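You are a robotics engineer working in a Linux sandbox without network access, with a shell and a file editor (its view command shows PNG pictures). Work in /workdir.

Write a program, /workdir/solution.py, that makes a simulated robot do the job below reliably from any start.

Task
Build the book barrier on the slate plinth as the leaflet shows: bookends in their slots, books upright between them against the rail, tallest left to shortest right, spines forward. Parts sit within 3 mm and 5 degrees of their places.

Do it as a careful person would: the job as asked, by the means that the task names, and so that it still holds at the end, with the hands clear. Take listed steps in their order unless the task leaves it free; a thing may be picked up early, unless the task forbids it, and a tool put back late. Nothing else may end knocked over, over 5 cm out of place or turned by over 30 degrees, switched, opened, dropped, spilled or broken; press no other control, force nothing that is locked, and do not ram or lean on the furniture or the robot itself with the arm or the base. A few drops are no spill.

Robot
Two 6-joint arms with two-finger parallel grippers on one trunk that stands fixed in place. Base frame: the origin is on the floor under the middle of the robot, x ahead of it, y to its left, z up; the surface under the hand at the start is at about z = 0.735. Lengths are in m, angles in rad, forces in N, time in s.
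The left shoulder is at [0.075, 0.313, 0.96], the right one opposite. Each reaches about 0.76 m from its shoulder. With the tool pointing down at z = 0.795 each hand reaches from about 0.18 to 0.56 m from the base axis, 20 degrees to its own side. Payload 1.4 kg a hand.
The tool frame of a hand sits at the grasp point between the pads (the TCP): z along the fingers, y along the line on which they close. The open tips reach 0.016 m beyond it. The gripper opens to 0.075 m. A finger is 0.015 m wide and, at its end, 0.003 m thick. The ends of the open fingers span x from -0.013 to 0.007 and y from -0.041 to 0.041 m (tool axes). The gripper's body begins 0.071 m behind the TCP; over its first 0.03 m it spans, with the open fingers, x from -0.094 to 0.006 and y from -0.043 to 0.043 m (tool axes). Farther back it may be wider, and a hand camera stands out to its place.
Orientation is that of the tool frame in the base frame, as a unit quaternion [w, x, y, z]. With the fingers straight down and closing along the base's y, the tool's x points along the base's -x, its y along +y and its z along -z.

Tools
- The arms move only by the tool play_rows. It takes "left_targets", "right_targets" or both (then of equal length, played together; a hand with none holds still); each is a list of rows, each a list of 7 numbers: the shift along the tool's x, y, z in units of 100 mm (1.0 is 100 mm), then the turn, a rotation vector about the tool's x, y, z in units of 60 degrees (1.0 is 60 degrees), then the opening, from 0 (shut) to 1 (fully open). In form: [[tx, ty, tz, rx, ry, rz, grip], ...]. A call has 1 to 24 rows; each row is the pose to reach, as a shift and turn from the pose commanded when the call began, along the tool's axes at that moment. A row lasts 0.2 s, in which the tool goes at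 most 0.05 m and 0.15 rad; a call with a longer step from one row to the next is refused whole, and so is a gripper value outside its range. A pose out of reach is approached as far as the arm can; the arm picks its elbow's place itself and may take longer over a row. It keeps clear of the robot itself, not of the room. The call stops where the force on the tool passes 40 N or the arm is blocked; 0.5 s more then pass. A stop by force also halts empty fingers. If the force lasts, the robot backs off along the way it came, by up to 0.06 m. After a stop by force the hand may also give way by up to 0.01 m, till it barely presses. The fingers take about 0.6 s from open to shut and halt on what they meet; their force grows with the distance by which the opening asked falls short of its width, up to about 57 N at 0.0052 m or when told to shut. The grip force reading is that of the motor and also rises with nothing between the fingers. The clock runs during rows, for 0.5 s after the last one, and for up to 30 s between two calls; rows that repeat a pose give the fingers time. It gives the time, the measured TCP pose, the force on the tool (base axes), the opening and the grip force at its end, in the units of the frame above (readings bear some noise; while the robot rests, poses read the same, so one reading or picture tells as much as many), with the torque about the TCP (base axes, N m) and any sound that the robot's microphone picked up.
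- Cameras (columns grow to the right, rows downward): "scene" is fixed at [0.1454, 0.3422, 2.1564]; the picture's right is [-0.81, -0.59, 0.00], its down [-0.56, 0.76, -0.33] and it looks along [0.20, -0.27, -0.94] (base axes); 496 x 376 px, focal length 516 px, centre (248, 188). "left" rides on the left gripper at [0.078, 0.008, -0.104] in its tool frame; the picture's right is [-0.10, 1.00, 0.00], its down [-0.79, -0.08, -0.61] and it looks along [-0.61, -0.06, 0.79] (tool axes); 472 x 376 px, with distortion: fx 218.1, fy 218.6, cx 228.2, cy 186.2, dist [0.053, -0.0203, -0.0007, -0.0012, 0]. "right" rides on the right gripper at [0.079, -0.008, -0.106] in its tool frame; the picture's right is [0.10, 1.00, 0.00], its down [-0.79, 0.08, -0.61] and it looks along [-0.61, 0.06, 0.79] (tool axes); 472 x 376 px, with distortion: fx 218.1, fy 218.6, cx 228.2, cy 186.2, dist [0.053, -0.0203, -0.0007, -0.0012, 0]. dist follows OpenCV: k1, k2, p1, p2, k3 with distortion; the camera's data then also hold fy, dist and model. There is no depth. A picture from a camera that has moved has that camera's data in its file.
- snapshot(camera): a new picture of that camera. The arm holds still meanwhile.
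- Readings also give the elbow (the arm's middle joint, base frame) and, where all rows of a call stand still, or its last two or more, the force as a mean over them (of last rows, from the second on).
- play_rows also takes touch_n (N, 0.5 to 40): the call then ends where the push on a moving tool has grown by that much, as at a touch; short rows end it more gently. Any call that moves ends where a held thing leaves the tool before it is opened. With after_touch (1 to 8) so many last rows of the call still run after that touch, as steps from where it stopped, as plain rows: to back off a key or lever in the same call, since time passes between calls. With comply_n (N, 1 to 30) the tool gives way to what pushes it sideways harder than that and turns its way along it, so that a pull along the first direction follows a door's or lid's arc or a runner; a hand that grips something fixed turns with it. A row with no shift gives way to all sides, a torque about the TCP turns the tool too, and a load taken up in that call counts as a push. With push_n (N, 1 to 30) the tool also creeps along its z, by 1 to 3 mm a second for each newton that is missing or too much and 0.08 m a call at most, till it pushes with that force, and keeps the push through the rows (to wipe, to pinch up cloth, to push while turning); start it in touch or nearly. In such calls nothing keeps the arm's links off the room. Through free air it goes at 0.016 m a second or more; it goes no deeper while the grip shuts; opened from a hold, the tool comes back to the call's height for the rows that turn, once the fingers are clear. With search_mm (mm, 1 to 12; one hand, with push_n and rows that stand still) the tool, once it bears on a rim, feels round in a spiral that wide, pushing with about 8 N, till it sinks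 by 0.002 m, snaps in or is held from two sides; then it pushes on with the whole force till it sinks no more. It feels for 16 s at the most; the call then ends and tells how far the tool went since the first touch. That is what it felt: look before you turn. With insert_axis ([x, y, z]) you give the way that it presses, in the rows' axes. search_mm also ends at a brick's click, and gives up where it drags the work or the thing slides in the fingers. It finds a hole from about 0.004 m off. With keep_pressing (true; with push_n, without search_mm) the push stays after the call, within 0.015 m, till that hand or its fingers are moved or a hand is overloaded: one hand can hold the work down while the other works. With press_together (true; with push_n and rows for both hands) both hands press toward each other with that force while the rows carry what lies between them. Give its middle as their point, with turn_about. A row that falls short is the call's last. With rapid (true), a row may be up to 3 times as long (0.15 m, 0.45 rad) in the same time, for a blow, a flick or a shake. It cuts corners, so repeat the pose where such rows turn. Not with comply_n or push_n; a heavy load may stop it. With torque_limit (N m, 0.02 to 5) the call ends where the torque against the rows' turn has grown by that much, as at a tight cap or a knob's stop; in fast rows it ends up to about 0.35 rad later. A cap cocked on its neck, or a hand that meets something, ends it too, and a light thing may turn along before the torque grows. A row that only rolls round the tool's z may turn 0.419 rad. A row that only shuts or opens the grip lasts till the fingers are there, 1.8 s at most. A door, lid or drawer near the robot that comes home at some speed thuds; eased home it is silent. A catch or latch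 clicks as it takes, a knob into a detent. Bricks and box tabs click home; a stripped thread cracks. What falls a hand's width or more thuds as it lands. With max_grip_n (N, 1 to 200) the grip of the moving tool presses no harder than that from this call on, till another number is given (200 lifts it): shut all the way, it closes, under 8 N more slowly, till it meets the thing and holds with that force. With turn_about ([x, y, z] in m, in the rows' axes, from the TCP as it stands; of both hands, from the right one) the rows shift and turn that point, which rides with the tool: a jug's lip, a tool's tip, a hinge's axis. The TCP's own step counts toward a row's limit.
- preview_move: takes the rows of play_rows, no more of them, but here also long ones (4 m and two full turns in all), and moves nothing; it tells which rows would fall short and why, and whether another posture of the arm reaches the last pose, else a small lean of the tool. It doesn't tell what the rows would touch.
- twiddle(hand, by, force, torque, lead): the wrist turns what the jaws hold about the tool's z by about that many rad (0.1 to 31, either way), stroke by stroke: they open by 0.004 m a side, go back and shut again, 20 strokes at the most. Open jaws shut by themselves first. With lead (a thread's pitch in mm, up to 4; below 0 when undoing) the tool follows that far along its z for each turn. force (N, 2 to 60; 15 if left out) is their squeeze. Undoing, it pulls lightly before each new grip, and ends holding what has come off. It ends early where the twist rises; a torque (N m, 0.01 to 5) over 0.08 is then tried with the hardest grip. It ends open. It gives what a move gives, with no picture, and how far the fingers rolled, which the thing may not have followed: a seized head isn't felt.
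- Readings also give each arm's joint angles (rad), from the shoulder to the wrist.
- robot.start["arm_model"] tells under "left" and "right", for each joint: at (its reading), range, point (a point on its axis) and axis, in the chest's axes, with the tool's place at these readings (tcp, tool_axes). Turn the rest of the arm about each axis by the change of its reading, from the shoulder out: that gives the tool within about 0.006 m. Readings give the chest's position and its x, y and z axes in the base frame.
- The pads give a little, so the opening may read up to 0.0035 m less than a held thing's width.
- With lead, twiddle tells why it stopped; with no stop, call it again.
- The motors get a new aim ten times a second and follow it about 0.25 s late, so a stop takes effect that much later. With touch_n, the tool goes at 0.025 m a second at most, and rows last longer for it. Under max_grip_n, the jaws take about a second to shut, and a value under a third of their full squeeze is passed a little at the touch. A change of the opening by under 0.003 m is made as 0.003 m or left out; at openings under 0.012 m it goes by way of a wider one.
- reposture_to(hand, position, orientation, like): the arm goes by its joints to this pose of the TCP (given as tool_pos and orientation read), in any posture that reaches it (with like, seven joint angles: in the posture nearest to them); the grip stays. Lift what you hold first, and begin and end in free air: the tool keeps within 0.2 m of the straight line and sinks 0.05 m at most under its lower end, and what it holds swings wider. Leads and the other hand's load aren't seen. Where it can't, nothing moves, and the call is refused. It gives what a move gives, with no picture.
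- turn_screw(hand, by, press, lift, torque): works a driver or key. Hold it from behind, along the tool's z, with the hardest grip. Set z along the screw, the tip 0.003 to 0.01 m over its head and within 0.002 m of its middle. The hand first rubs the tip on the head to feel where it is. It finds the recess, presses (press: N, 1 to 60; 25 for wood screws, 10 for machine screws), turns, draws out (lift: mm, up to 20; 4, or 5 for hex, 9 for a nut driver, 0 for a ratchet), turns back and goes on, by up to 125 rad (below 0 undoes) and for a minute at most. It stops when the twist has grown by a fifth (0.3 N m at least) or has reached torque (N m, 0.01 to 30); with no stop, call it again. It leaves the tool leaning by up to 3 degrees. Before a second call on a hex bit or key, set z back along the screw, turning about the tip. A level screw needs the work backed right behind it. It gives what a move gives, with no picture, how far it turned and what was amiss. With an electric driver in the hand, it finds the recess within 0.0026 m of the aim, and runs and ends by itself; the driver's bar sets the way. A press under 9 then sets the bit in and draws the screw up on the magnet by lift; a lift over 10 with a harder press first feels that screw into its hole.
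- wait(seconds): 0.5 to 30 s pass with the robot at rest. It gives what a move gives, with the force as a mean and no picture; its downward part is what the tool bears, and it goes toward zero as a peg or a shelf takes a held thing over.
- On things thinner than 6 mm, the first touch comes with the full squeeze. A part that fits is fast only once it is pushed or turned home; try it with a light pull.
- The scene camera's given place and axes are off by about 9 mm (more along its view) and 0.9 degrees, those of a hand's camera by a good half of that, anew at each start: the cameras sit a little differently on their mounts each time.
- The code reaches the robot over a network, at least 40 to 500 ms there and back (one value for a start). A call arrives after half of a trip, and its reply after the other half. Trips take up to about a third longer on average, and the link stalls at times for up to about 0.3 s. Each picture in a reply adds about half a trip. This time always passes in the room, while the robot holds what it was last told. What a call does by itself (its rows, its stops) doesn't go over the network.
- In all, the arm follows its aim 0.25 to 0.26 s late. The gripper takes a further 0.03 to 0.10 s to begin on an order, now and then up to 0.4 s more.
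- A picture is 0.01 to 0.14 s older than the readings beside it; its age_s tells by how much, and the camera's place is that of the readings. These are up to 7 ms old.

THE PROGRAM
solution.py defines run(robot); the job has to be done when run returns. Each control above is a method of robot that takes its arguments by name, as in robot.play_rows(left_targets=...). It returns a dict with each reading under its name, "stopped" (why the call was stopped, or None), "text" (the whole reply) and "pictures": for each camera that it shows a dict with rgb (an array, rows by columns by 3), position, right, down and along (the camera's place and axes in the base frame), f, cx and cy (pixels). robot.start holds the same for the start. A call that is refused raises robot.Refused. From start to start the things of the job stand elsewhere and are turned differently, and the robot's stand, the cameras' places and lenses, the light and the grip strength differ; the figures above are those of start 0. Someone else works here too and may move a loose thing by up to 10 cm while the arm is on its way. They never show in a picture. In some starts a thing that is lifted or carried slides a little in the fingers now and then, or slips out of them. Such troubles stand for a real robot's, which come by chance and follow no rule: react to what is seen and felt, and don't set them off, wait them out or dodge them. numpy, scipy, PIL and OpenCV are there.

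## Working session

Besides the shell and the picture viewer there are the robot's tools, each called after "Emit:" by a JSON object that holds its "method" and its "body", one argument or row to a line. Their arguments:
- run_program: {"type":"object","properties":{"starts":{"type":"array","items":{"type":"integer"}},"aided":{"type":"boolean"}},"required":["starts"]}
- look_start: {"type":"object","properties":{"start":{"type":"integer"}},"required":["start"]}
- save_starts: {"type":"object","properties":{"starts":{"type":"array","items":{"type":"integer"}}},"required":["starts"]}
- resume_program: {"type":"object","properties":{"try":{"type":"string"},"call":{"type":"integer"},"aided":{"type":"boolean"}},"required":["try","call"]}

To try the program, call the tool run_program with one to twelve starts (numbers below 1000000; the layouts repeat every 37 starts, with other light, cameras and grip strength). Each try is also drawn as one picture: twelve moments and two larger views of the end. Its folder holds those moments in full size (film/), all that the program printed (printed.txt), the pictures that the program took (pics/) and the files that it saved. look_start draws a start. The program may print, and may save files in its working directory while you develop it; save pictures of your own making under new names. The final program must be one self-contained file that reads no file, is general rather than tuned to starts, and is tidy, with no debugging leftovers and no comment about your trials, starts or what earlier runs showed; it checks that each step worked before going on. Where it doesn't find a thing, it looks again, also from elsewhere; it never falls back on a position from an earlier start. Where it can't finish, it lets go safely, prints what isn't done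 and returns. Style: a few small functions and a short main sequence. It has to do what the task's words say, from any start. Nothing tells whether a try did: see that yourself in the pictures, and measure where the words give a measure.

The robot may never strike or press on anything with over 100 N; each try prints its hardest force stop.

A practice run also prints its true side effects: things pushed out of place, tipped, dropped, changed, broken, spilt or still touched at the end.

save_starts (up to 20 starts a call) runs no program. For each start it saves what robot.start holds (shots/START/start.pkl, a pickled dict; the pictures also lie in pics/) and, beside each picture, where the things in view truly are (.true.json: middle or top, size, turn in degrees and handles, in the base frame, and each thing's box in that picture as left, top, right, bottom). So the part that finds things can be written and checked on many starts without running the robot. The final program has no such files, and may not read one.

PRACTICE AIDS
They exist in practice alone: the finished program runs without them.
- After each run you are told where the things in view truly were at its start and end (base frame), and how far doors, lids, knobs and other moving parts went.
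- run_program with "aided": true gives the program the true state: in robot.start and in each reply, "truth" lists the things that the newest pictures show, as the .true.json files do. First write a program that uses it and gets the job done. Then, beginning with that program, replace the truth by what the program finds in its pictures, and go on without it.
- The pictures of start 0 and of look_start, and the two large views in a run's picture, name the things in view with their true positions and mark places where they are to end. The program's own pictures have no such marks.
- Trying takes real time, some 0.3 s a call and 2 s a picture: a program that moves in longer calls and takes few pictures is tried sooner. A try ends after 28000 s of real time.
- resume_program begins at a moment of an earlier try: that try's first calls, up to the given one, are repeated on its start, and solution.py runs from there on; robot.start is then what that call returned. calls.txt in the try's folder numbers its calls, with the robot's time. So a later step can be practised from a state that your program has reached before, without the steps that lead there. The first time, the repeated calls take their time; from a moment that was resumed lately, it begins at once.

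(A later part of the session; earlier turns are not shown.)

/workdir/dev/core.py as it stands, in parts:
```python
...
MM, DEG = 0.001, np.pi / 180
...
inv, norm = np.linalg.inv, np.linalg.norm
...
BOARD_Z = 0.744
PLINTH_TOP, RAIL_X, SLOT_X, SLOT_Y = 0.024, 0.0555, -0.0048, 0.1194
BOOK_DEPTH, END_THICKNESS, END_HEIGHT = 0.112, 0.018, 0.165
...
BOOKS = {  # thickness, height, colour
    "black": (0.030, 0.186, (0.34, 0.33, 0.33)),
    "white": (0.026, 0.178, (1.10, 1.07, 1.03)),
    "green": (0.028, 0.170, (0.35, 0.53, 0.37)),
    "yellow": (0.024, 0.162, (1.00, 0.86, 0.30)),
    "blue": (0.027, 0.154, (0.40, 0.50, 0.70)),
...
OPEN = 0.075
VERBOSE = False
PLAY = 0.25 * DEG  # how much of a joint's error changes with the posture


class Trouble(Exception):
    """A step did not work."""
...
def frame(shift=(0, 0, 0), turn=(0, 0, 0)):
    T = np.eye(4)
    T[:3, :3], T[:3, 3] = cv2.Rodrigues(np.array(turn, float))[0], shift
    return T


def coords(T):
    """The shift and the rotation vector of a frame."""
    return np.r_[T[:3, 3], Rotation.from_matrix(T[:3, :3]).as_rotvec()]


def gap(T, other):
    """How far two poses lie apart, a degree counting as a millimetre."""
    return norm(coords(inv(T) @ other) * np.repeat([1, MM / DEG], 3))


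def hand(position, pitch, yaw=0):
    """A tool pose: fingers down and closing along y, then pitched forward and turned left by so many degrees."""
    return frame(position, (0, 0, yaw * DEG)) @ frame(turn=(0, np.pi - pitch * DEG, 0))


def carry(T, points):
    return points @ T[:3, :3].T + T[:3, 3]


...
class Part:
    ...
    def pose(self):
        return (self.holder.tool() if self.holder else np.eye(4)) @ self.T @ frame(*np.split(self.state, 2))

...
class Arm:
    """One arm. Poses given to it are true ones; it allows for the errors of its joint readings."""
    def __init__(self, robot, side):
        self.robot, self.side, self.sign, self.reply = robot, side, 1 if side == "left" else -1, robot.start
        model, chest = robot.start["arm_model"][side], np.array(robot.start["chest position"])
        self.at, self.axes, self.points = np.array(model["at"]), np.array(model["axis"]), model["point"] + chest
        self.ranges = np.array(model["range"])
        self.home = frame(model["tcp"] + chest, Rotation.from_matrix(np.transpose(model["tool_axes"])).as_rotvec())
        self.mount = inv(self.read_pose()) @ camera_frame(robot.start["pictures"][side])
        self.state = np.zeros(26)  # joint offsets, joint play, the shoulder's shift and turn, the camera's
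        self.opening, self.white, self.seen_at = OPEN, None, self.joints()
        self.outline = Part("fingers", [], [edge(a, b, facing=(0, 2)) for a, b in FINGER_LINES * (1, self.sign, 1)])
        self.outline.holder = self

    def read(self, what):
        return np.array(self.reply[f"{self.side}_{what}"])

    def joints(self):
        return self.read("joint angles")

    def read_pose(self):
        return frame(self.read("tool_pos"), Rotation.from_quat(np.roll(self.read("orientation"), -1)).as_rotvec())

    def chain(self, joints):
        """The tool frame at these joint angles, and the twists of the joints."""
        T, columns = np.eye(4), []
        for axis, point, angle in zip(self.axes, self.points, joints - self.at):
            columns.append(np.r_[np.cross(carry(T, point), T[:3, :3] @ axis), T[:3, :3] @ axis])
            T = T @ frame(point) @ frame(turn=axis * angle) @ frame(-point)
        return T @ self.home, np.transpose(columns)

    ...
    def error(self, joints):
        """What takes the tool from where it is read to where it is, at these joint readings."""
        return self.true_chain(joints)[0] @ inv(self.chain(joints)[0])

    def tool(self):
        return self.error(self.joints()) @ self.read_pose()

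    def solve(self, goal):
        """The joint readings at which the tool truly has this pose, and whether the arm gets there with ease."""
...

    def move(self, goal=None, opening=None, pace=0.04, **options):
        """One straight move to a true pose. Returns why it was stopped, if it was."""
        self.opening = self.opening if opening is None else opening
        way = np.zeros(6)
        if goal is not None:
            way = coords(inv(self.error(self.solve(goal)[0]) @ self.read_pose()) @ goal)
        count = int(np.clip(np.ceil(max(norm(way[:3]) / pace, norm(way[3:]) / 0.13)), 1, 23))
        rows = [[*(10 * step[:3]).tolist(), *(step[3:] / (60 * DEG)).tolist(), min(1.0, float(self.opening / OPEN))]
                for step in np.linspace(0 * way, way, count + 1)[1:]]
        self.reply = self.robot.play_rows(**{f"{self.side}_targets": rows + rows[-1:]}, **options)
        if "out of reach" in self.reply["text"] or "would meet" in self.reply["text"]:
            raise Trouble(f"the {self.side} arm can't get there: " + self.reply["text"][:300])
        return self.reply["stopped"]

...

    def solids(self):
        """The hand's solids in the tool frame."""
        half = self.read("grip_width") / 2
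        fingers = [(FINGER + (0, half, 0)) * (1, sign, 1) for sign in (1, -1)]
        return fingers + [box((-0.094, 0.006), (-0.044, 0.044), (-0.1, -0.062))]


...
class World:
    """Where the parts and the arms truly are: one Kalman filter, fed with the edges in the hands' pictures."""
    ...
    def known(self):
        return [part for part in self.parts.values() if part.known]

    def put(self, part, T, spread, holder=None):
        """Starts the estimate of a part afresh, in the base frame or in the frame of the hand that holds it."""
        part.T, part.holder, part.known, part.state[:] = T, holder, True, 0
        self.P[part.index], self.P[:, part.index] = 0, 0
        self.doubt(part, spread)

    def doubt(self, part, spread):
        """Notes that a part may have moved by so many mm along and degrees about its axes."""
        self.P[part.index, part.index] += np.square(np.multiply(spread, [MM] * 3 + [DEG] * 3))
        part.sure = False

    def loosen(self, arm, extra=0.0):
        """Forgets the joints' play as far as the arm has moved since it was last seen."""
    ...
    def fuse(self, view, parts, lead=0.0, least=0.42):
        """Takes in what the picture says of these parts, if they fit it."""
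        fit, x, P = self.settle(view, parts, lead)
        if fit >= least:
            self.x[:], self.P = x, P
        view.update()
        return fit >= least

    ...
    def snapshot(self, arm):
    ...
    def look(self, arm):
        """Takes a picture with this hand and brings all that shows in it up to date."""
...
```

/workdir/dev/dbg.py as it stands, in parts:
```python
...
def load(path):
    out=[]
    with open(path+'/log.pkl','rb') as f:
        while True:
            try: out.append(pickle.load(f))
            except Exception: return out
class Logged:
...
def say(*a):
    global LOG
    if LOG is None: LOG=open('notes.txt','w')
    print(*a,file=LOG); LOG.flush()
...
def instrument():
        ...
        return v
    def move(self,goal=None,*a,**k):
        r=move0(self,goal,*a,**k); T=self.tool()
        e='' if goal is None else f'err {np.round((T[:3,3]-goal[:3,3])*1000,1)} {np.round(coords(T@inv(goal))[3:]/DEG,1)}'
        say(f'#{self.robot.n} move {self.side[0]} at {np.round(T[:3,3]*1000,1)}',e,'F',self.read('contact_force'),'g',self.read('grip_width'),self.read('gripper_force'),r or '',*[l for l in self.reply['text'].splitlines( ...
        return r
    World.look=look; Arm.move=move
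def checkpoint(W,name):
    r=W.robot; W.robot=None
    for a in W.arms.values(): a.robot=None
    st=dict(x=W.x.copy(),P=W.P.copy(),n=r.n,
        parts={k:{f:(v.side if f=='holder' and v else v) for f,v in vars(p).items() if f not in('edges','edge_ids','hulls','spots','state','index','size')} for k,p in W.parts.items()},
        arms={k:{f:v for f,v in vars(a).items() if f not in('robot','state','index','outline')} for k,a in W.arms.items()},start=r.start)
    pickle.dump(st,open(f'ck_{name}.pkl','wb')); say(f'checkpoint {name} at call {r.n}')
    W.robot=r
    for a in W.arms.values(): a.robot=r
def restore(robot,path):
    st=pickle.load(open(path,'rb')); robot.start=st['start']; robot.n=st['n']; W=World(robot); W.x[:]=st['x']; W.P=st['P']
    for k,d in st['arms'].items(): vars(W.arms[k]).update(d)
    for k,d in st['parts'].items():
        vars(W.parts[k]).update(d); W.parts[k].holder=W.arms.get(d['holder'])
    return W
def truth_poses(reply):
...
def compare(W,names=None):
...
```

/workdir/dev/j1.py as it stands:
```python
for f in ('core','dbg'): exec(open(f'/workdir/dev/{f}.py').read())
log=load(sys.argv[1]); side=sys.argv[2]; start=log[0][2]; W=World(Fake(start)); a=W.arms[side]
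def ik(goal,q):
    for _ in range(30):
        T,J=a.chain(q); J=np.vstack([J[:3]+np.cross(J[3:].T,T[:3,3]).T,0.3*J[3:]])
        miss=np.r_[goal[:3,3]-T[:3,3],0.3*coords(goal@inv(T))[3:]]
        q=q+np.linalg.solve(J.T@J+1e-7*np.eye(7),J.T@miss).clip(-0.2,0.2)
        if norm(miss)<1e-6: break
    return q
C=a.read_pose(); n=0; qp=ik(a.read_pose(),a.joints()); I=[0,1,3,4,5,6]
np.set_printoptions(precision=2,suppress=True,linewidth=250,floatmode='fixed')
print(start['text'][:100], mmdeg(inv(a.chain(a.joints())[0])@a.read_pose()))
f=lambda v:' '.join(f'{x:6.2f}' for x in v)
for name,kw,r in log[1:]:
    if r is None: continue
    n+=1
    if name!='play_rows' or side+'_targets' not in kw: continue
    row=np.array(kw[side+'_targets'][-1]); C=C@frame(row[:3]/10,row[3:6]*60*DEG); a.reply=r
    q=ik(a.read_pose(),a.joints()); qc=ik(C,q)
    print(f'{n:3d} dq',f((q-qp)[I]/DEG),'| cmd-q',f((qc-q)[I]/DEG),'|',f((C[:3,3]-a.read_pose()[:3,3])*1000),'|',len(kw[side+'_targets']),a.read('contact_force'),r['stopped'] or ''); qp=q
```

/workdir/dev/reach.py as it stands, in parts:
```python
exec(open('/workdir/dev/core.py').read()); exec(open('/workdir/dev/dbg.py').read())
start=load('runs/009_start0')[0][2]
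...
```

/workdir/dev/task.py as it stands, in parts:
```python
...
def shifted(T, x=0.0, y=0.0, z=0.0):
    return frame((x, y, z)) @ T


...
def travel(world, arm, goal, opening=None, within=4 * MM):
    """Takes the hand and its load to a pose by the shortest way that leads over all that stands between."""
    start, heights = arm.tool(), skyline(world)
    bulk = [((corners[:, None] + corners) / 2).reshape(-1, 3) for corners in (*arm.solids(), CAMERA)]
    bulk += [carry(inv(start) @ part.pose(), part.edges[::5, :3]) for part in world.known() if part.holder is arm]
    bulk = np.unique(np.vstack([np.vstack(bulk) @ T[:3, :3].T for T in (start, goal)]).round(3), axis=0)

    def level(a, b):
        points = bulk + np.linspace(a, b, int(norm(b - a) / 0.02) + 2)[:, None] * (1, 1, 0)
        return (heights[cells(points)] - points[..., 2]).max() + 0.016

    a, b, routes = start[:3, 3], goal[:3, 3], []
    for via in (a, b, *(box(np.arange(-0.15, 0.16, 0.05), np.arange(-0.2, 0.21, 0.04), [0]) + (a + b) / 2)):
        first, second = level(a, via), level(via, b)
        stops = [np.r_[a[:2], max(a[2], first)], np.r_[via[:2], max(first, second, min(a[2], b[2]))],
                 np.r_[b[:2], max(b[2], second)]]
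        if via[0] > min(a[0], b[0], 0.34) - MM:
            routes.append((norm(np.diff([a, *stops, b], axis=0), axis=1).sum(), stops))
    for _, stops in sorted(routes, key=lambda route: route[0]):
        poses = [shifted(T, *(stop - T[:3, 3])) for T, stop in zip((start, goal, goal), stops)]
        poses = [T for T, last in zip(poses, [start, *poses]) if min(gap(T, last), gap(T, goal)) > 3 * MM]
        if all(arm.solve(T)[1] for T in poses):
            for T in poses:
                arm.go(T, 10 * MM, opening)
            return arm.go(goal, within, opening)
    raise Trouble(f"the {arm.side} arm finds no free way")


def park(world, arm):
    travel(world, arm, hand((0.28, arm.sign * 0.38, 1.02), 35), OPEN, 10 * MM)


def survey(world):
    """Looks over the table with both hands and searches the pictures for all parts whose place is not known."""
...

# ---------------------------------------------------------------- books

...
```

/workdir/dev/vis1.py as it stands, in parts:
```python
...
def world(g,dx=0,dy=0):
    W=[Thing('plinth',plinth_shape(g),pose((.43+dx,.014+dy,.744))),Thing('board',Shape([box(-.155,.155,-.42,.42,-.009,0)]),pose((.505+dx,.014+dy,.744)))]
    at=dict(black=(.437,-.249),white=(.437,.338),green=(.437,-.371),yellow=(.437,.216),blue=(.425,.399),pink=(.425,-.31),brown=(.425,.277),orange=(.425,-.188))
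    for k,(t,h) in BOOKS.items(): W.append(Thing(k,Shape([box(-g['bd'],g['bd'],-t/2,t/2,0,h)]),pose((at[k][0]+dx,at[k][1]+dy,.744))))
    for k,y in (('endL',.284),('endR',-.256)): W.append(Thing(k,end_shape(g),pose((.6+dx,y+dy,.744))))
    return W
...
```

```bash
cd /workdir && cat > dev/j3.py <<'E'
exec(open('/workdir/dev/j1.py').read().split("C=a.read_pose()")[0])
C=a.read_pose(); n=0; I=[0,1,3,4,5,6]; X=[];Y=[]
com=carry(inv(hand((0.004-0.056,0,0.096),48)),np.array([0,0,0.093]))
for name,kw,r in log[1:]:
    if r is None:
        x=kw['x'][a.index]; print(kw['n'],'off+play',np.round((x[:7]+x[7:14])[I]/DEG,2),'mount',np.round(x[20:]*np.repeat([1000,1/DEG],3),2)) if kw['n']>22 else 0
        continue
    n+=1
    if name!='play_rows' or side+'_targets' not in kw: continue
    row=np.array(kw[side+'_targets'][-1]); C=C@frame(row[:3]/10,row[3:6]*60*DEG); a.reply=r
    q=ik(a.read_pose(),a.joints()); qc=ik(C,q); T,J=a.chain(q); c=carry(T,com)
    if 45<=n<=59: X.append((J[:3]+np.cross(J[3:].T,c).T)[2][I]); Y.append((qc-q)[I]); print(n,np.round(X[-1],3),a.read('contact_force'))
X=np.array(X);Y=np.array(Y); print('kp/W',(X*X).sum(0)/(X*Y).sum(0))
E
python dev/j3.py runs/011_start0 right
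```

```text
23 off+play [-0.41  0.06  0.29  1.09 -1.83  0.25] mount [-3.24 -0.83  2.55  0.02 -0.32  0.23]
25 off+play [-0.77 -0.02  0.4   1.02 -1.91  0.12] mount [-3.23 -0.83  2.55  0.02 -0.32  0.23]
30 off+play [-0.65  0.07  0.16  1.34 -1.82  0.28] mount [-3.24 -0.82  2.54  0.02 -0.32  0.22]
40 off+play [-0.58 -0.    0.23  1.41 -1.85  0.42] mount [-3.25 -0.82  2.54  0.03 -0.32  0.22]
42 off+play [-0.66  0.01  0.18  1.36 -1.87  0.36] mount [-3.21 -0.82  2.54  0.03 -0.33  0.23]
44 off+play [-0.66  0.    0.35  1.21 -1.96  0.4 ] mount [-3.19 -0.82  2.54  0.03 -0.34  0.24]
45 [ 0.    -0.34  -0.429 -0.177  0.029 -0.   ] [-2.  -0.1 -5. ]
46 [ 0.    -0.351 -0.44  -0.188  0.027 -0.   ] [-0.8 -0.1 -4.3]
47 [ 0.    -0.364 -0.423 -0.173  0.079 -0.   ] [ 0.8  1.1 -2.8]
48 [ 0.    -0.495 -0.356 -0.114  0.124  0.   ] [-0.9 -1.2 -2.7]
49 [ 0.    -0.477 -0.34  -0.102  0.13   0.   ] [ 0.4  3.1 -3.6]
50 [ 0.    -0.479 -0.341 -0.107  0.127  0.   ] [ 0.  -0.4 -3. ]
51 [ 0.    -0.475 -0.334 -0.104  0.129  0.   ] [ 0.3 -0.5 -3.4]
52 off+play [-1.03  0.22  0.5   0.92 -2.24  0.04] mount [-3.31 -0.82  2.55  0.02 -0.29  0.22]
53 [ 0.    -0.498 -0.336 -0.1    0.124  0.   ] [-0.5 -1.4 -3.1]
54 off+play [-0.77  0.26  0.42  1.05 -2.27 -0.04] mount [-3.32 -0.82  2.55  0.02 -0.29  0.22]
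55 [ 0.    -0.502 -0.336 -0.098  0.125  0.   ] [-1.1 -2.9 -2.5]
56 off+play [-1.03  0.16  0.51  0.95 -2.29 -0.04] mount [-3.33 -0.82  2.55  0.02 -0.28  0.22]
57 [ 0.    -0.504 -0.338 -0.1    0.124  0.   ] [ 0.5 -0.3 -3.2]
58 off+play [-0.91  0.2   0.49  1.   -2.29  0.03] mount [-3.33 -0.82  2.55  0.02 -0.28  0.22]
59 [ 0.    -0.502 -0.336 -0.099  0.125  0.   ] [ 0.  -0.1 -3.6]
60 off+play [-1.09  0.2   0.49  0.97 -2.28  0.  ] mount [-3.34 -0.82  2.55  0.02 -0.28  0.21]
64 off+play [-1.01  0.17  0.45  1.03 -2.3  -0.01] mount [-3.34 -0.82  2.55  0.02 -0.28  0.22]
66 off+play [-0.74  0.25  0.38  1.06 -2.16  0.11] mount [-3.33 -0.82  2.55  0.02 -0.29  0.22]
68 off+play [-0.95  0.08  0.6   0.92 -2.23 -0.03] mount [-3.36 -0.82  2.55  0.03 -0.27  0.21]
kp/W [    nan 21.8496 45.5267  2.616   2.9284 -0.2442]/workdir/dev/j3.py:13: RuntimeWarning: invalid value encountered in divide
  X=np.array(X);Y=np.array(Y); print('kp/W',(X*X).sum(0)/(X*Y).sum(0))
```

```bash
cd /workdir && python - <<'E'
s=open('dev/core.py').read()
s=s.replace('''VERBOSE = False
''','''VERBOSE = False
STIFFNESS = np.array([80, 80, 80, 80, 10, 10, 10])  # of the joints, in N m per rad
''')
s=s.replace('''        self.opening, self.white, self.seen_at = OPEN, None, self.joints()
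''','''        self.opening, self.white, self.seen_at = OPEN, None, self.joints()
        self.aim, self.load = self.read_pose(), None  # the commanded pose; a force and the point where it acts
''')
old=s[s.index('    def move(self, goal=None'):s.index('    def solids(self):')]
new='''    def aim_for(self, goal):
        """The pose to command for the tool to come to this true pose, with the soft joints giving way to the load."""
        joints = self.solve(goal)[0]
        (T, J), aim = self.chain(joints), inv(self.error(joints)) @ goal
        if self.load is None:
            return aim
        force, point = self.load
        return self.chain(joints - J.T @ np.r_[force, np.cross(carry(T, point), force)] / STIFFNESS)[0] @ inv(T) @ aim

    def play(self, aim, opening=None, pace=0.04, **options):
        """Commands a straight move."""
        self.opening = self.opening if opening is None else opening
        way = coords(inv(self.aim) @ aim)
        count = int(np.clip(np.ceil(max(norm(way[:3]) / pace, norm(way[3:]) / 0.13)), 1, 23))
        rows = [[*(10 * step[:3]).tolist(), *(step[3:] / (60 * DEG)).tolist(), min(1.0, float(self.opening / OPEN))]
                for step in np.linspace(0 * way, way, count + 1)[1:]]
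        self.reply = self.robot.play_rows(**{f"{self.side}_targets": rows + rows[-1:]}, **options)
        fault = self.reply["stopped"] or "out of reach" in self.reply["text"] and "out of reach"
        self.aim = self.read_pose() if fault else aim
        if fault:
            raise Trouble(f"the {self.side} arm was stopped: {fault}")

    def move(self, goal, opening=None, pace=0.04):
        self.play(self.aim_for(goal), opening, pace)

    def nudge(self, goal, gain=0.8, pace=0.04):
        """Shifts the command by what the tool lacks to this true pose."""
        self.play(self.aim @ frame(*np.split(gain * coords(inv(self.tool()) @ goal), 2)), pace=pace)

    def go(self, goal, within=4 * MM, opening=None, pace=0.04):
        """Moves through free air, and on as long as friction in the joints leaves the tool off the goal."""
        self.move(goal, opening, pace)
        for _ in range(5):
            if gap(self.tool(), goal) > within:
                self.nudge(goal)

    def set_opening(self, opening):
        self.play(self.aim, opening)

'''
s=s.replace(old,new)
open('dev/core.py','w').write(s)
s=open('dev/dbg.py').read()
old=s[s.index('    def move(self,goal=None'):s.index('def checkpoint')]
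new='''    def play(self,aim,*a,**k):
        try: play0(self,aim,*a,**k)
        finally:
            T=self.tool(); goal=GOAL.pop(self.side,None)
            e='' if goal is None else f'err {np.round((T[:3,3]-goal[:3,3])*1000,1)} {np.round(coords(T@inv(goal))[3:]/DEG,1)}'
            extra=[l for l in self.reply['text'].splitlines() if not l.startswith(('time_s','left_','right_','chest','left joints','right joints','truth'))]
            say(f'#{self.robot.n} {self.side[0]} at {np.round(T[:3,3]*1000,1)}',e,'F',self.read('contact_force'),'g',self.read('grip_width'),*[l[:200] for l in extra])
    def move(self,goal,*a,**k): GOAL[self.side]=goal; move0(self,goal,*a,**k)
    def nudge(self,goal,*a,**k): GOAL[self.side]=goal; nudge0(self,goal,*a,**k)
    play0=Arm.play; nudge0=Arm.nudge; GOAL={}
    World.look=look; Arm.move=move; Arm.play=play; Arm.nudge=nudge
'''
s=s.replace(old,new)
open('dev/dbg.py','w').write(s)
s=open('dev/task.py').read()
s=s[:s.index('# ---------------------------------------------------------------- books')]+'''# ---------------------------------------------------------------- handling

def standing(T, z):
    return frame((*T[:2, 3], z), (0, 0, np.arctan2(T[1, 0], T[0, 0])))


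def weight(part):
    return 5600 * np.prod(part.size) if part.name in BOOKS else 5.4


def bear(arm, part, share=1.0):
    """Lets the arm's commands allow for this share of a held part's weight."""
    middle = (0, 0, part.size[2] / 2) if part.name in BOOKS else (0.009, 0, 0.07)
    arm.load = np.array([0, 0, -share * weight(part)]), carry(inv(arm.tool()) @ part.pose(), np.array(middle))


def hold(world, arm, part):
    """Shuts the hand on a part, which the pads turn and shift into line."""
    arm.set_opening(0)
    if abs(arm.read("grip_width") - part.size[1]) > 3 * MM:
        raise Trouble(f"the hand did not close on the {part.name}")
    inside = inv(arm.tool()) @ part.pose()
    inside = frame(inside[:3, 3] * (1, 0, 1), (0, np.arctan2(inside[0, 2], inside[0, 0]), 0))
    world.put(part, inside, (1, 0.4, 1, 0.4, 0.5, 0.4), arm)
    bear(arm, part)
    arm.move(arm.tool(), pace=0.01)


def bringing(arm, part, T):
    """The tool's pose that brings the held part to this pose."""
    return T @ inv(part.pose()) @ arm.tool()


def offset(world, part, place):
    """How a part lies against a place on the plinth, in mm and degrees."""
    return coords(inv(world.parts["plinth"].pose() @ place) @ part.pose()) / np.repeat([MM, DEG], 3)


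# ---------------------------------------------------------------- books

PITCH, FINGERTIP, STICK_OUT = 48, 0.017, 0.026


def places():
    y, found = SLOT_Y - END_THICKNESS / 2, {}
    slack = (2 * y - sum(book[0] for book in BOOKS.values())) / (len(BOOKS) + 1)
    for name, (thickness, _, _) in BOOKS.items():
        y -= slack + thickness
        found[name] = frame((RAIL_X - BOOK_DEPTH / 2, y + thickness / 2, PLINTH_TOP))
    return found


def at_spine(book, depth, lift=0.0):
    """The tool's pose with the TCP so deep inside a book's spine, at the height where it is gripped."""
    return book.pose() @ hand((depth - BOOK_DEPTH / 2, 0, max(0.09, book.size[2] - 0.08) + lift), PITCH)


def grip_book(world, arm, book):
    opening = book.size[1] + 0.016
    travel(world, arm, at_spine(book, -0.026, 0.01), opening)
    world.doubt(book, (2, 2, 0, 0, 0, 1))
    world.look(arm)
    arm.go(at_spine(book, 0.003), 2.5 * MM, pace=0.01)
    hold(world, arm, book)


def set_down(world, arm, book, place):
    """Stands the held book on its place, in small hops until it is right."""
    plinth, correction = world.parts["plinth"], np.zeros(6)
    for _ in range(6):
        target = plinth.pose() @ place @ frame(*np.split(correction * np.repeat([MM, DEG], 3), 2))
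        goal = bringing(arm, book, target)
        bear(arm, book)
        arm.move(shifted(goal, 0, -0.006, 0.008))
        arm.move(shifted(goal, z=-0.001), pace=0.005)
        arm.load = None
        arm.move(shifted(goal, z=-0.001), pace=0.01)
        world.look(arm)
        off = offset(world, book, place)
        say('   set', np.round(off, 1), 'corr', np.round(correction, 1)); compare(world, [book.name])
        if (np.abs(off) < (3, 0.8, 4, 1.2, 4, 1.2)).all():
            break
        correction -= 0.8 * off * (1, 1, 0, 1, 0, 1)
    T = book.pose()
    arm.move(arm.tool())
    arm.set_opening(book.size[1] + 0.016)
    world.put(book, standing(T, BOARD_Z + PLINTH_TOP), (1.5, 0.7, 0, 0, 0, 0.7))
    arm.go(at_spine(book, -FINGERTIP - 0.008), 3 * MM, pace=0.015)
    world.look(arm)
    say('   free', np.round(offset(world, book, place), 1)); compare(world, [book.name])


def push_home(world, arm, book, place):
    """Pushes a standing book against the rail with two fingertips."""
    plinth = world.parts["plinth"]
    arm.go(at_spine(book, -FINGERTIP - 0.004), 2 * MM, 0.012)
    start, touch = arm.tool(), inv(book.pose()) @ at_spine(book, -FINGERTIP)
    touch[1, 3] = (inv(book.pose()) @ start)[1, 3]
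    goal = plinth.pose() @ place @ touch
    arm.load = np.array([-0.6 * weight(book), 0, 0]), np.array([-0.007, 0, 0.016])
    for ahead in (-0.016, -0.008, 0.0, 0.004):
        arm.move(shifted(goal, ahead), pace=0.005)
    arm.load = None
    arm.move(shifted(goal, -0.012), pace=0.01)
    world.put(book, plinth.pose() @ place, (2, 1.5, 0, 0, 0, 1))
    world.look(arm)
    say('   pushed', np.round(offset(world, book, place), 1)); compare(world, [book.name])


def place_book(world, book):
    plinth, place = world.parts["plinth"], places()[book.name]
    arm = world.arms["left" if book.pose()[1, 3] > plinth.pose()[1, 3] else "right"]
    travel(world, arm, book.pose() @ hand((-0.086, 0, book.size[2] + 0.035), 30), OPEN, 10 * MM)
    world.doubt(book, (5, 3, 0, 0, 0, 3))
    world.look(arm); compare(world, [book.name])
    grip_book(world, arm, book)
    out = shifted(place, -STICK_OUT)
    travel(world, arm, bringing(arm, book, plinth.pose() @ shifted(out, 0, -0.022, 0.016)), within=6 * MM)
    world.loosen(arm, 0.2 * DEG)
    world.look(arm); compare(world, [book.name])
    set_down(world, arm, book, out)
    push_home(world, arm, book, place)
    park(world, arm)
'''
s=s.replace("if min(gap(T, last), gap(T, goal)) > 3 * MM]","if min(gap(T, last), gap(T, goal)) > 3 * MM]")
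open('dev/task.py','w').write(s)
E
cat > solution.py <<'E'
for f in ('core','dbg','task'): exec(open(f'/workdir/dev/{f}.py').read())
def run(robot):
    robot=Logged(robot); instrument(); W=World(robot); L,R=W.arms.values(); PL=W.parts['plinth']
    survey(W); compare(W); checkpoint(W,'survey')
    for name in BOOKS:
        say('=====',name); place_book(W,W.parts[name]); checkpoint(W,name)
E
```

```text
(no output)
```

Emit:
{"method": "run_program", "body": {
  "starts": [22],
  "aided": true
}}

```text
start 22: the program crashed; ended at 115 s after 73 calls; force stops 0; side effects: bb black is still touched; picture: runs/013_start22/film.png
truly, at the start (base frame, m): granite bookend middle [0.65, 0.334, 0.826], turned -90.0 degrees; granite bookend middle [0.65, -0.206, 0.826], turned -90.0 degrees; black pocket book middle [0.487, -0.199, 0.837], turned -90.0 degrees; white pocket book middle [0.487, 0.388, 0.833], turned -90.0 degrees; green pocket book middle [0.487, -0.321, 0.829], turned -90.0 degrees; yellow pocket book middle [0.487, 0.266, 0.825], turned -90.0 degrees; blue pocket book middle [0.475, 0.449, 0.821], turned -90.0 degrees; pink pocket book middle [0.475, -0.26, 0.817], turned -90.0 degrees; brown pocket book middle [0.475, 0.327, 0.813], turned -90.0 degrees; orange pocket book middle [0.475, -0.138, 0.809], turned -90.0 degrees; brown shipping box back bottom flap middle [0.411, -0.241, 0.612], turned to 0.0 degrees (shut 90.0, open 0.0)
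truly, at the end (base frame, m): granite bookend middle [0.65, 0.334, 0.826], turned -90.0 degrees; granite bookend middle [0.65, -0.206, 0.826], turned -90.0 degrees; black pocket book middle [0.475, 0.155, 0.861], turned -91.0 degrees; white pocket book middle [0.487, 0.388, 0.833], turned -90.0 degrees; green pocket book middle [0.487, -0.321, 0.829], turned -90.0 degrees; yellow pocket book middle [0.487, 0.266, 0.825], turned -90.0 degrees; blue pocket book middle [0.475, 0.449, 0.821], turned -90.0 degrees; pink pocket book middle [0.475, -0.26, 0.817], turned -90.0 degrees; brown pocket book middle [0.475, 0.327, 0.813], turned -90.0 degrees; orange pocket book middle [0.475, -0.138, 0.809], turned -90.0 degrees; slate plinth middle [0.48, 0.064, 0.77], turned -90.0 degrees; green project board middle [0.555, 0.064, 0.745], turned -90.0 degrees; small brown board middle [0.508, 0.299, 0.604], turned 0.0 degrees; brown shipping box left bottom flap middle [0.415, -0.036, 0.609], turned to 0.0 degrees (shut 90.0, open 0.0); brown shipping box front bottom flap middle [0.411, -0.071, 0.602], turned to 0.0 degrees (shut 90.0, open 0.0)
truly, parts that move: brown shipping box back bottom flap turns from 90 (shut) to 0 (open) degrees: 0 at the start, 0 to 0 on the way, 0 at the end; brown shipping box left bottom flap turns from 90 (shut) to 0 (open) degrees: 0 at the start, 0 to 0 on the way, 0 at the end; brown shipping box front bottom flap turns from 90 (shut) to 0 (open) degrees: 0 at the start, 0 to 0 on the way, 0 at the end
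Traceback (most recent call last):
  File "solution.py", line 6, in run
    say('=====',name); place_book(W,W.parts[name]); checkpoint(W,name)
                       ~~~~~~~~~~^^^^^^^^^^^^^^^^^
  File "<string>", line 198, in place_book
  File "<string>", line 56, in park
  File "<string>", line 52, in travel
<run_path>.Trouble: the right arm finds no free way
```

```bash
cd /workdir && sed -n '/=====/,$p' runs/013_start22/notes.txt | cut -c1-220
```

```text
===== black
#23 r at [ 398.  -197.2  963.1] err [-1.4 -0.9 -1.9] [-0.   0.4  0.2] F [-0.2 -0.6 -0.4] g 0.075
#24 look right placed=True plih:134/0.87/0.41 blak:114/0.58/0.44 gren:137/0.77/0.62 pink:119/0.56/0.68 orae:125/0.62/0.58 rigd:23/0.79/0.95
      black: est [   6.6 -263.5   93. ] rot [0.  0.  0.3]  true [   7. -263.   93.] yaw 0.0 tilt 0  diff [-0.4 -0.5  0. ]
#25 r at [ 399.5 -195.8  921.3] err [ 1.1  0.3 -1.7] [-0.   0.7 -0.1] F [1.2 0.  0.1] g 0.046
#26 r at [ 399.2 -195.8  862. ] err [0.8 0.4 2. ] [ 0.2 -0.  -0. ] F [0.  0.3 0.8] g 0.046
#27 look right placed=True plih:121/0.62/0.38 blak:107/0.61/0.17 gren:146/0.54/0.47 pink:126/0.61/0.41 orae:110/0.40/0.34
#28 r at [ 426.5 -194.7  848.9] err [-2.2  0.5 -1.1] [ 0.1  0.3 -0. ] F [-0.9 -0.4  0. ] g 0.046
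#29 r at [ 427.4 -194.5  849.2]  F [-1.5  0.1  0.7] g 0.0297
#30 r at [ 428.1 -194.8  850.5] err [ 0.7 -0.3  1.3] [ 0.1 -0.1 -0.1] F [ 0.  -0.3 -3.9] g 0.0297
#31 r at [ 430.2 -193.6  993.4] err [ 2.1  1.2 -1.6] [0.1 0.  0.1] F [-0.4 -0.9 -3.7] g 0.0297
#32 r at [409.6 -66.2 997. ] err [1.  1.2 2. ] [ 0.6 -0.2  0.2] F [-0.4 -1.1 -2.3] g 0.0297
#33 r at [388.6 140.4 918.8] err [-0.6  0.5  2.1] [0.6 0.2 0.3] F [-0.1 -1.5 -3.6] g 0.0297
#34 r at [388.7 141.6 893.4] err [-0.5  1.6  4.2] [0.6 0.3 0.3] F [-0.7  0.1 -2.8] g 0.0297
#35 look right placed=True plih:223/0.75/0.47 blak:65/0.50/0.26 yelw:148/0.73/0.58 bron:63/0.54/0.12 rigd:42/0.52/0.36
      black: est [-26.2  74.1 134. ] rot [-0.2  0.6  0.9]  true [-30.  74. 131.] yaw 0.0 tilt 4  diff [3.8 0.1 3. ]
#36 r at [389.2 157.4 882.4] err [0.9 0.6 2. ] [0.6 0.2 0.3] F [ 0.5 -0.8 -2.5] g 0.0297
#37 r at [390.3 162.8 878. ] err [2.  0.  6.6] [ 0.8 -0.2  0.2] F [ 0.1 -0.9 -3. ] g 0.0297
#38 r at [389.1 163.7 875.9] err [0.9 1.  4.5] [ 0.5 -0.2  0.2] F [-0.4 -0.5  0.4] g 0.0297
#39 look right placed=True plih:194/0.54/0.40 blak:66/0.51/0.27 whie:22/0.99/0.22 yelw:142/0.63/0.53 bron:106/0.63/0.50 rigd:26/0.75/0.33
   set [ 2.7  1.1  5.8  0.5 -0.4  0. ] corr [0. 0. 0. 0. 0. 0.]
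      black: est [-24.5  94.5 122.8] rot [ 0.5 -0.4  0. ]  true [-27.  94. 119.] yaw -1.0 tilt 2  diff [2.5 0.5 3.8]
#40 r at [389.8 159.5 880.4] err [3.7 3.2 0.3] [ 0.9 -0.7 -0.2] F [ 1.2  4.  -1.8] g 0.0297
#41 r at [389.2 162.5 879. ] err [3.1 0.2 7.9] [ 0.8 -0.7 -0.3] F [-0.2 -1.4 -3.2] g 0.0297
#42 r at [388.5 163.4 877.6] err [2.4 1.1 6.5] [ 0.5 -0.6 -0.2] F [-1.  -1.4  0. ] g 0.0297
#43 look right placed=True plih:199/0.50/0.47 blak:64/0.57/0.30 whie:21/0.99/0.25 yelw:142/0.66/0.60 bron:107/0.64/0.53 rigd:25/0.74/0.27
   set [ 0.9  0.6  6.   0.  -0.5 -0.1] corr [-2.1 -0.9  0.  -0.4  0.  -0. ]
      black: est [-26.4  94.8 123. ] rot [ 0.  -0.5 -0.1]  true [-29.  95. 119.] yaw -1.0 tilt 2  diff [ 2.6 -0.2  4. ]
#44 r at [389.3 160.3 879.3] err [ 3.7  4.5 -0.4] [ 0.7 -0.8 -0.4] F [ 0.3  1.9 -3.5] g 0.0297
#45 r at [389.3 163.7 878.6] err [3.8 1.9 7.8] [ 0.7 -0.8 -0.4] F [-0.7 -1.8 -3.9] g 0.0297
#46 r at [388.8 163.7 876.9] err [3.3 2.  6.1] [ 0.5 -0.8 -0.1] F [0.1 0.8 2.2] g 0.0297
#47 look right placed=True plih:197/0.48/0.42 blak:65/0.58/0.26 whie:23/0.99/0.24 yelw:141/0.69/0.53 bron:109/0.66/0.50 rigd:25/0.80/0.30
   set [ 1.1  1.5  6.   0.  -0.8 -0. ] corr [-2.9 -1.4  0.  -0.4  0.   0.1]
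      black: est [-26.7  95.7 123. ] rot [ 0.  -0.8 -0. ]  true [-29.  96. 119.] yaw -1.0 tilt 2  diff [ 2.3 -0.3  4. ]
#48 r at [387.7 157.8 879.5] err [ 2.9  3.3 -0. ] [ 0.8 -0.8 -0.2] F [ 0.1  3.9 -2.5] g 0.0297
#49 r at [387.4 161.1 878.4] err [2.6 0.6 7.9] [ 0.8 -0.9 -0. ] F [ 0.  -1.  -3.6] g 0.0297
#50 r at [386.9 161.9 876.8] err [2.1 1.3 6.3] [ 0.7 -0.8  0. ] F [-0.2  0.7  1.1] g 0.0297
#51 look right placed=True plih:195/0.46/0.46 blak:65/0.60/0.27 whie:22/0.96/0.21 yelw:140/0.68/0.59 bron:107/0.65/0.55 rigd:27/0.61/0.29
   set [-0.9  0.1  6.1  0.2 -0.7  0.1] corr [-3.7 -2.6  0.  -0.4  0.   0.1]
      black: est [-28.6  94.  123.1] rot [ 0.2 -0.7  0.1]  true [-31.  94. 119.] yaw -1.0 tilt 2  diff [2.4 0.  4.1]
#52 r at [388.2 159.4 878.6] err [ 2.6  4.6 -0.7] [ 0.8 -0.9 -0.2] F [-0.5  0.9 -2.8] g 0.0297
#53 r at [388.3 162.5 878.2] err [2.6 1.7 7.9] [ 0.7 -0.8 -0.1] F [-0.1 -0.7 -2.4] g 0.0297
#54 r at [387.7 162.6 876.7] err [2.1 1.8 6.3] [ 0.6 -0.7 -0. ] F [-0.7 -0.9  0.7] g 0.0297
#55 look right placed=True plih:196/0.49/0.42 blak:65/0.58/0.28 whie:22/0.99/0.21 yelw:140/0.70/0.57 bron:107/0.64/0.52 rigd:26/0.66/0.32
   set [-0.3  0.9  6.3  0.1 -0.7  0. ] corr [-3.  -2.7  0.  -0.6  0.  -0. ]
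      black: est [-28.   95.  123.3] rot [ 0.1 -0.7  0. ]  true [-30.  95. 119.] yaw -1.0 tilt 2  diff [ 2.  -0.   4.3]
#56 r at [388.6 160.7 878.8] err [ 2.6  6.4 -0.4] [ 0.9 -0.9 -0.1] F [ 0.6  2.4 -2.6] g 0.0297
#57 r at [388.6 162.4 877.8] err [2.6 2.1 7.6] [ 0.7 -0.9 -0.1] F [-1.2 -2.2 -3.5] g 0.0297
#58 r at [387.8 163.4 876.8] err [1.8 3.2 6.6] [ 0.6 -0.7 -0.1] F [-0.6 -0.3  0.3] g 0.0297
#59 look right placed=True plih:193/0.46/0.38 blak:64/0.58/0.25 whie:22/0.97/0.22 yelw:141/0.70/0.52 bron:106/0.65/0.46 rigd:29/0.71/0.34
   set [ 0.1  0.8  6.3 -0.1 -0.7 -0.1] corr [-2.8 -3.5  0.  -0.7  0.  -0.1]
      black: est [-27.6  95.1 123.3] rot [-0.1 -0.7 -0.1]  true [-29.  95. 119.] yaw -1.0 tilt 2  diff [1.4 0.1 4.3]
#60 r at [387.3 163.5 877.4] err [-0.2  0.1  0.6] [ 0.  0. -0.] F [-1.4 -0.5 -0.6] g 0.0297
#61 r at [387.3 163.6 877.3]  F [ 0.8  0.5 -0.3] g 0.0458
#62 r at [362.8 162.1 867.9] err [ 0.7 -0.8 -6.1] [-0.8  0.4 -0.1] F [ 0.6  1.  -0.3] g 0.0458
#63 r at [362.7 162.6 874.5] err [ 0.6 -0.3  0.5] [ 0.1  0.  -0.1] F [-0.7  0.3 -0.3] g 0.0458
#64 look right placed=True plih:198/0.45/0.45 blak:100/0.55/0.26 whie:28/0.93/0.24 yelw:111/0.73/0.59 bron:131/0.55/0.53 rigd:50/0.50/0.44
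   free [ 2.6  1.3  0.   0.   0.  -0.3]
      black: est [-23.9  95.5 117. ] rot [ 0.   0.  -0.3]  true [-33.  95. 117.] yaw -1.0 tilt 0  diff [9.1 0.5 0. ]
#65 r at [364.8 160.4 873.9] err [-1.8 -2.7 -0.1] [-0.5  0.  -0. ] F [-1.2 -1.4  0.3] g 0.0293
#66 r at [365.4 161.1 874.1] err [-1.2 -2.   0.1] [-0.7  0.3  0.1] F [-2.1 -3.3  0. ] g 0.0293
#67 r at [365.4 162.1 874.2] err [-1.1 -1.   0.2] [-0.7  0.3  0.1] F [-0.9 -1.7 -0.5] g 0.0293
#68 r at [381.2 159.9 875.5] err [ 3.2 -0.8  1.5] [ 0.2 -0.2 -0.4] F [0.5 3.5 0.6] g 0.0293
#69 r at [388.9 158.6 874.6] err [ 2.9 -2.   0.6] [-0.  -0.3 -0.5] F [-2.6 -0.7  0.1] g 0.0293
#70 r at [396.3 158.9 874.6] err [ 2.3 -1.7  0.6] [-0.1 -0.3 -0.5] F [-3.7 -1.1 -0.1] g 0.0293
#71 r at [396.8 158.9 874.8] err [-1.2 -1.7  0.8] [-0.5  0.  -0.5] F [-2.9 -1.5  0.3] g 0.0293
#72 r at [389.6 160.2 874.5] err [ 7.6 -0.4  0.5] [ 0.4 -0.4 -0.6] F [1.8 2.  0.1] g 0.0293
#73 look right placed=True plih:216/0.56/0.45 blak:55/0.43/0.27 whie:21/0.96/0.27 yelw:149/0.65/0.57 bron:84/0.60/0.54 rigd:29/0.59/0.27
   pushed [ 1.3 -0.9  0.   0.   0.  -0.2]
      black: est [  0.8  93.3 117. ] rot [ 0.   0.  -0.2]  true [ -5.  91. 117.] yaw -1.0 tilt 0  diff [5.8 2.3 0. ]
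```

```bash
cd /workdir && grep checkpoint runs/013_start22/notes.txt; cat > solution.py <<'E'
for f in ('core','dbg','task'): exec(open(f'/workdir/dev/{f}.py').read())
def run(robot):
    robot=Logged(robot); instrument(); W=restore(robot,'/workdir/runs/013_start22/ck_survey.pkl'); L,R=W.arms.values(); PL=W.parts['plinth']
    a=R; b=W.parts['black']
    travel(W,a,b.pose()@hand((-0.086,0,b.size[2]+0.035),30),OPEN,10*MM); W.look(a)
    for d,pitch in ((3,48),(9,48),(15,48),(22,48),(9,40),(15,40),(15,30)):
        up=63/np.cos(pitch*DEG)-d*np.tan(pitch*DEG)-9
        def at(depth,lift=0): return b.pose()@hand((depth*MM-0.056,0,b.size[2]-up*MM+lift),pitch)
        a.go(at(-30,0.01),4*MM,0.05); W.doubt(b,(4,2,0,0,0,2)); W.look(a); a.go(at(d),1.5*MM,pace=0.01); T0=b.pose()
        hold(W,a,b); a.load=None; a.move(a.tool()); G=a.tool()
        def rep(tag):
            W.loosen(a,0.1*DEG); v=W.snapshot(a); W.fuse(v,[p for p in W.known() if p.sure and p is not b]); t=truth_poses(robot.last)['black']
            c=np.array(t['centre'])-(0.48,0.064,BOARD_Z); c=carry(inv(a.tool())@PL.pose(),c); c=G[:3,:3]@c
            say(f'*** d={d} p={pitch} {tag} call {robot.n} tilt {t["tilt"]} hand pitch change {coords(a.tool()@inv(G))[4]/DEG:.1f} centre rel',np.round(c*1000,1),a.read('grip_width'),a.read('gripper_force'))
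        rep('stand')
        bear(a,b); a.go(shifted(G,z=0.03),2*MM,pace=0.02); rep('lifted')
        a.move(shifted(G,z=0.09)); a.move(shifted(G,z=0.03)); robot.wait(seconds=5); rep('later')
        a.move(shifted(G,z=0.0),pace=0.01); a.load=np.array([0,0,3.]),np.zeros(3); a.move(G,pace=0.01); a.load=None; a.move(G); rep('pressed')
        a.set_opening(0.05); W.put(b,T0,(5,2,0,0,0,2))
    a.go(at(-30,0.01),4*MM,0.05)
E
```

```text
checkpoint survey at call 22
```

Emit:
{"method": "resume_program", "body": {
  "try": "013_start22",
  "call": 22,
  "aided": true
}}

```text
start 22: the program crashed; ended at 162 s after 94 calls; force stops 0; side effects: none; picture: runs/014_start22/film.png
truly, at the start (base frame, m): granite bookend middle [0.65, 0.334, 0.826], turned -90.0 degrees; granite bookend middle [0.65, -0.206, 0.826], turned -90.0 degrees; black pocket book middle [0.487, -0.199, 0.837], turned -90.0 degrees; white pocket book middle [0.487, 0.388, 0.833], turned -90.0 degrees; green pocket book middle [0.487, -0.321, 0.829], turned -90.0 degrees; yellow pocket book middle [0.487, 0.266, 0.825], turned -90.0 degrees; blue pocket book middle [0.475, 0.449, 0.821], turned -90.0 degrees; pink pocket book middle [0.475, -0.26, 0.817], turned -90.0 degrees; brown pocket book middle [0.475, 0.327, 0.813], turned -90.0 degrees; orange pocket book middle [0.475, -0.138, 0.809], turned -90.0 degrees; brown shipping box back bottom flap middle [0.411, -0.241, 0.612], turned to 0.0 degrees (shut 90.0, open 0.0)
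truly, at the end (base frame, m): granite bookend middle [0.65, 0.334, 0.826], turned -90.0 degrees; granite bookend middle [0.65, -0.206, 0.826], turned -90.0 degrees; black pocket book middle [0.45, -0.19, 0.837], turned -92.0 degrees; white pocket book middle [0.487, 0.388, 0.833], turned -90.0 degrees; green pocket book middle [0.487, -0.321, 0.829], turned -90.0 degrees; yellow pocket book middle [0.487, 0.266, 0.825], turned -90.0 degrees; blue pocket book middle [0.475, 0.449, 0.821], turned -90.0 degrees; pink pocket book middle [0.475, -0.26, 0.817], turned -90.0 degrees; brown pocket book middle [0.475, 0.327, 0.813], turned -90.0 degrees; orange pocket book middle [0.475, -0.138, 0.809], turned -90.0 degrees; slate plinth middle [0.48, 0.064, 0.77], turned -90.0 degrees; green project board middle [0.555, 0.064, 0.745], turned -90.0 degrees; brown shipping box back bottom flap middle [0.411, -0.241, 0.612], turned to 0.0 degrees (shut 90.0, open 0.0); brown shipping box front bottom flap middle [0.411, -0.071, 0.602], turned to 0.0 degrees (shut 90.0, open 0.0); brown shipping box left bottom flap middle [0.415, -0.036, 0.609], turned to 0.0 degrees (shut 90.0, open 0.0)
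truly, parts that move: brown shipping box back bottom flap turns from 90 (shut) to 0 (open) degrees: 0 at the start, 0 to 0 on the way, 0 at the end; brown shipping box left bottom flap turns from 90 (shut) to 0 (open) degrees: 0 at the start, 0 to 0 on the way, 0 at the end; brown shipping box front bottom flap turns from 90 (shut) to 0 (open) degrees: 0 at the start, 0 to 0 on the way, 0 at the end
Traceback (most recent call last):
  File "solution.py", line 17, in run
    a.move(shifted(G,z=0.09)); a.move(shifted(G,z=0.03)); robot.wait(seconds=5); rep('later')
    ~~~~~~^^^^^^^^^^^^^^^^^^^
  File "<string>", line 72, in move
  File "<string>", line 251, in move
  File "<string>", line 66, in play
  File "<string>", line 248, in play
<run_path>.Trouble: the right arm was stopped: stopped in row 4 (right hand): the held thing left the tool; the commanded pose is now the measured one
```

```bash
cd /workdir && grep -E '^\*\*\*' runs/014_start22/notes.txt | cut -c1-200; tail -22 runs/014_start22/notes.txt | cut -c1-200
```

```text
*** d=3 p=48 stand call 32 tilt 0 hand pitch change 0.2 centre rel [ 51.4  -0.4 -11.6] 0.0299 55.7
*** d=3 p=48 lifted call 34 tilt 0 hand pitch change 0.1 centre rel [ 51.   -0.4 -11.5] 0.0299 55.5
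*** d=3 p=48 later call 38 tilt 0 hand pitch change 0.1 centre rel [ 51.2  -0.5 -11.5] 0.0299 56.2
*** d=3 p=48 pressed call 42 tilt 0 hand pitch change 0.3 centre rel [ 51.8   0.1 -11.4] 0.0299 55.4
*** d=9 p=48 stand call 51 tilt 0 hand pitch change -0.1 centre rel [ 46.3   0.  -18.2] 0.0297 56.0
*** d=9 p=48 lifted call 53 tilt 1 hand pitch change 0.4 centre rel [ 45.9  -0.2 -18. ] 0.0297 55.8
*** d=9 p=48 later call 57 tilt 0 hand pitch change -0.1 centre rel [ 46.   -0.5 -18. ] 0.0297 56.4
*** d=9 p=48 pressed call 61 tilt 0 hand pitch change -0.5 centre rel [ 43.8   0.4 -21.6] 0.0297 55.6
*** d=15 p=48 stand call 70 tilt 0 hand pitch change 0.1 centre rel [ 38.8  -0.  -25.6] 0.0297 55.8
*** d=15 p=48 lifted call 72 tilt 0 hand pitch change 0.2 centre rel [ 39.   -0.3 -25.5] 0.0297 55.7
*** d=15 p=48 later call 76 tilt 0 hand pitch change -0.2 centre rel [ 38.4   0.2 -25.1] 0.0297 55.5
*** d=15 p=48 pressed call 80 tilt 0 hand pitch change 0.2 centre rel [ 39.3  -0.6 -25.6] 0.0297 56.0
*** d=22 p=48 stand call 88 tilt 0 hand pitch change 0.0 centre rel [ 33.8  -0.8 -32.3] 0.0297 56.2
*** d=22 p=48 lifted call 92 tilt 0 hand pitch change 0.1 centre rel [ 34.4  -0.7 -32.6] 0.0297 55.9
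*** d=22 p=48 later call 96 tilt 0 hand pitch change -0.1 centre rel [ 34.5  -0.3 -31.9] 0.0297 55.9
*** d=22 p=48 pressed call 100 tilt 0 hand pitch change 0.3 centre rel [ 34.   -0.7 -32.5] 0.0297 55.6
*** d=9 p=40 stand call 108 tilt 1 hand pitch change 0.0 centre rel [ 46.2  -1.6 -28.3] 0.0297 56.0
*** d=9 p=40 lifted call 115 tilt 0 hand pitch change -3.0 centre rel [ 12.2  -1.3 -70.4] 0.0297 56.2
#94 r at [ 446.8 -187.5  901.1] err [0.9 1.3 1.4] [ 0.3 -0.2  0.1] F [-0.5  0.3 -3.7] g 0.0297
*** d=22 p=48 later call 96 tilt 0 hand pitch change -0.1 centre rel [ 34.5  -0.3 -31.9] 0.0297 55.9
#97 r at [ 448.1 -186.6  872.9] err [2.2 2.2 3.3] [ 0.4 -0.5  0.3] F [-0.8 -0.1 -3.2] g 0.0297
#98 r at [ 444.1 -187.4  867.9] err [-1.8  1.4 -1.7] [0.1 0.7 0.2] F [-0.6 -0.1  1.3] g 0.0297
#99 r at [ 444.7 -187.8  868.8] err [-1.2  1.  -0.9] [0.1 0.5 0.2] F [-0.5  0.3 -0.6] g 0.0297
*** d=22 p=48 pressed call 100 tilt 0 hand pitch change 0.3 centre rel [ 34.   -0.7 -32.5] 0.0297 55.6
#101 r at [ 447.4 -186.6  870.8]  F [0.5 0.8 0. ] g 0.0497
#102 r at [ 395.4 -191.   873.5] err [ 1.1 -1.  -0.8] [-0.3  0.3  0.1] F [1.1 0.5 1.6] g 0.0497
#103 look right placed=True plih:127/0.87/0.42 blak:159/0.54/0.24 gren:130/0.57/0.64 pink:122/0.63/0.60 orae:110/0.54/0.40 rigd:23/0.50/0.68
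#104 r at [ 433.  -186.6  865.2] err [-0.6  1.   0.9] [-0.  -0.1  0.1] F [-1.1 -0.3 -0.2] g 0.0497
#105 r at [ 433.3 -186.7  865.4]  F [-1.   0.3  0.8] g 0.0297
#106 r at [ 434.6 -186.1  867. ] err [1.2 0.6 1.6] [-0.1 -0.4 -0.1] F [ 0.6  0.  -3.5] g 0.0297
#107 r at [ 433.5 -186.1  865.8] err [-1.1 -0.  -1.2] [-0.   0.4 -0. ] F [-1.3 -0.3 -1.1] g 0.0297
*** d=9 p=40 stand call 108 tilt 1 hand pitch change 0.0 centre rel [ 46.2  -1.6 -28.3] 0.0297 56.0
#109 r at [ 444.1 -182.8  907.1] err [10.6  3.3 11.3] [ 0.7 -2.7 -0.2] F [ 0.2  0.7 -1.8] g 0.0299
#110 r at [ 443.8 -182.8  906.7] err [10.3  3.3 10.9] [ 0.7 -2.6 -0.2] F [-0.2  0.8  1.6] g 0.0299
#111 r at [ 443.1 -183.   906.4] err [ 9.6  3.1 10.6] [ 0.8 -2.7 -0.2] F [1.  0.7 2.5] g 0.0299
#112 r at [ 442.8 -183.7  905.8] err [ 9.3  2.4 10. ] [ 0.8 -2.7 -0.1] F [2.1 1.2 4.1] g 0.0299
#113 r at [ 442.3 -182.7  905.4] err [8.8 3.4 9.6] [ 0.8 -2.7 -0.1] F [1.6 1.3 5.8] g 0.0297
#114 r at [ 442.2 -183.4  905.1] err [8.7 2.7 9.3] [ 0.9 -2.6 -0.1] F [1.8 0.2 4.9] g 0.0297
*** d=9 p=40 lifted call 115 tilt 0 hand pitch change -3.0 centre rel [ 12.2  -1.3 -70.4] 0.0297 56.2
#116 r at [ 448.7 -180.6  974.1] err [15.3  5.5 18.4] [ 1.3 -4.9 -0.3] F [0.9 1.  1.9] g 0.0 stopped in row 4 (right hand): the held thing left the tool; the commanded pose is now the measured one
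```

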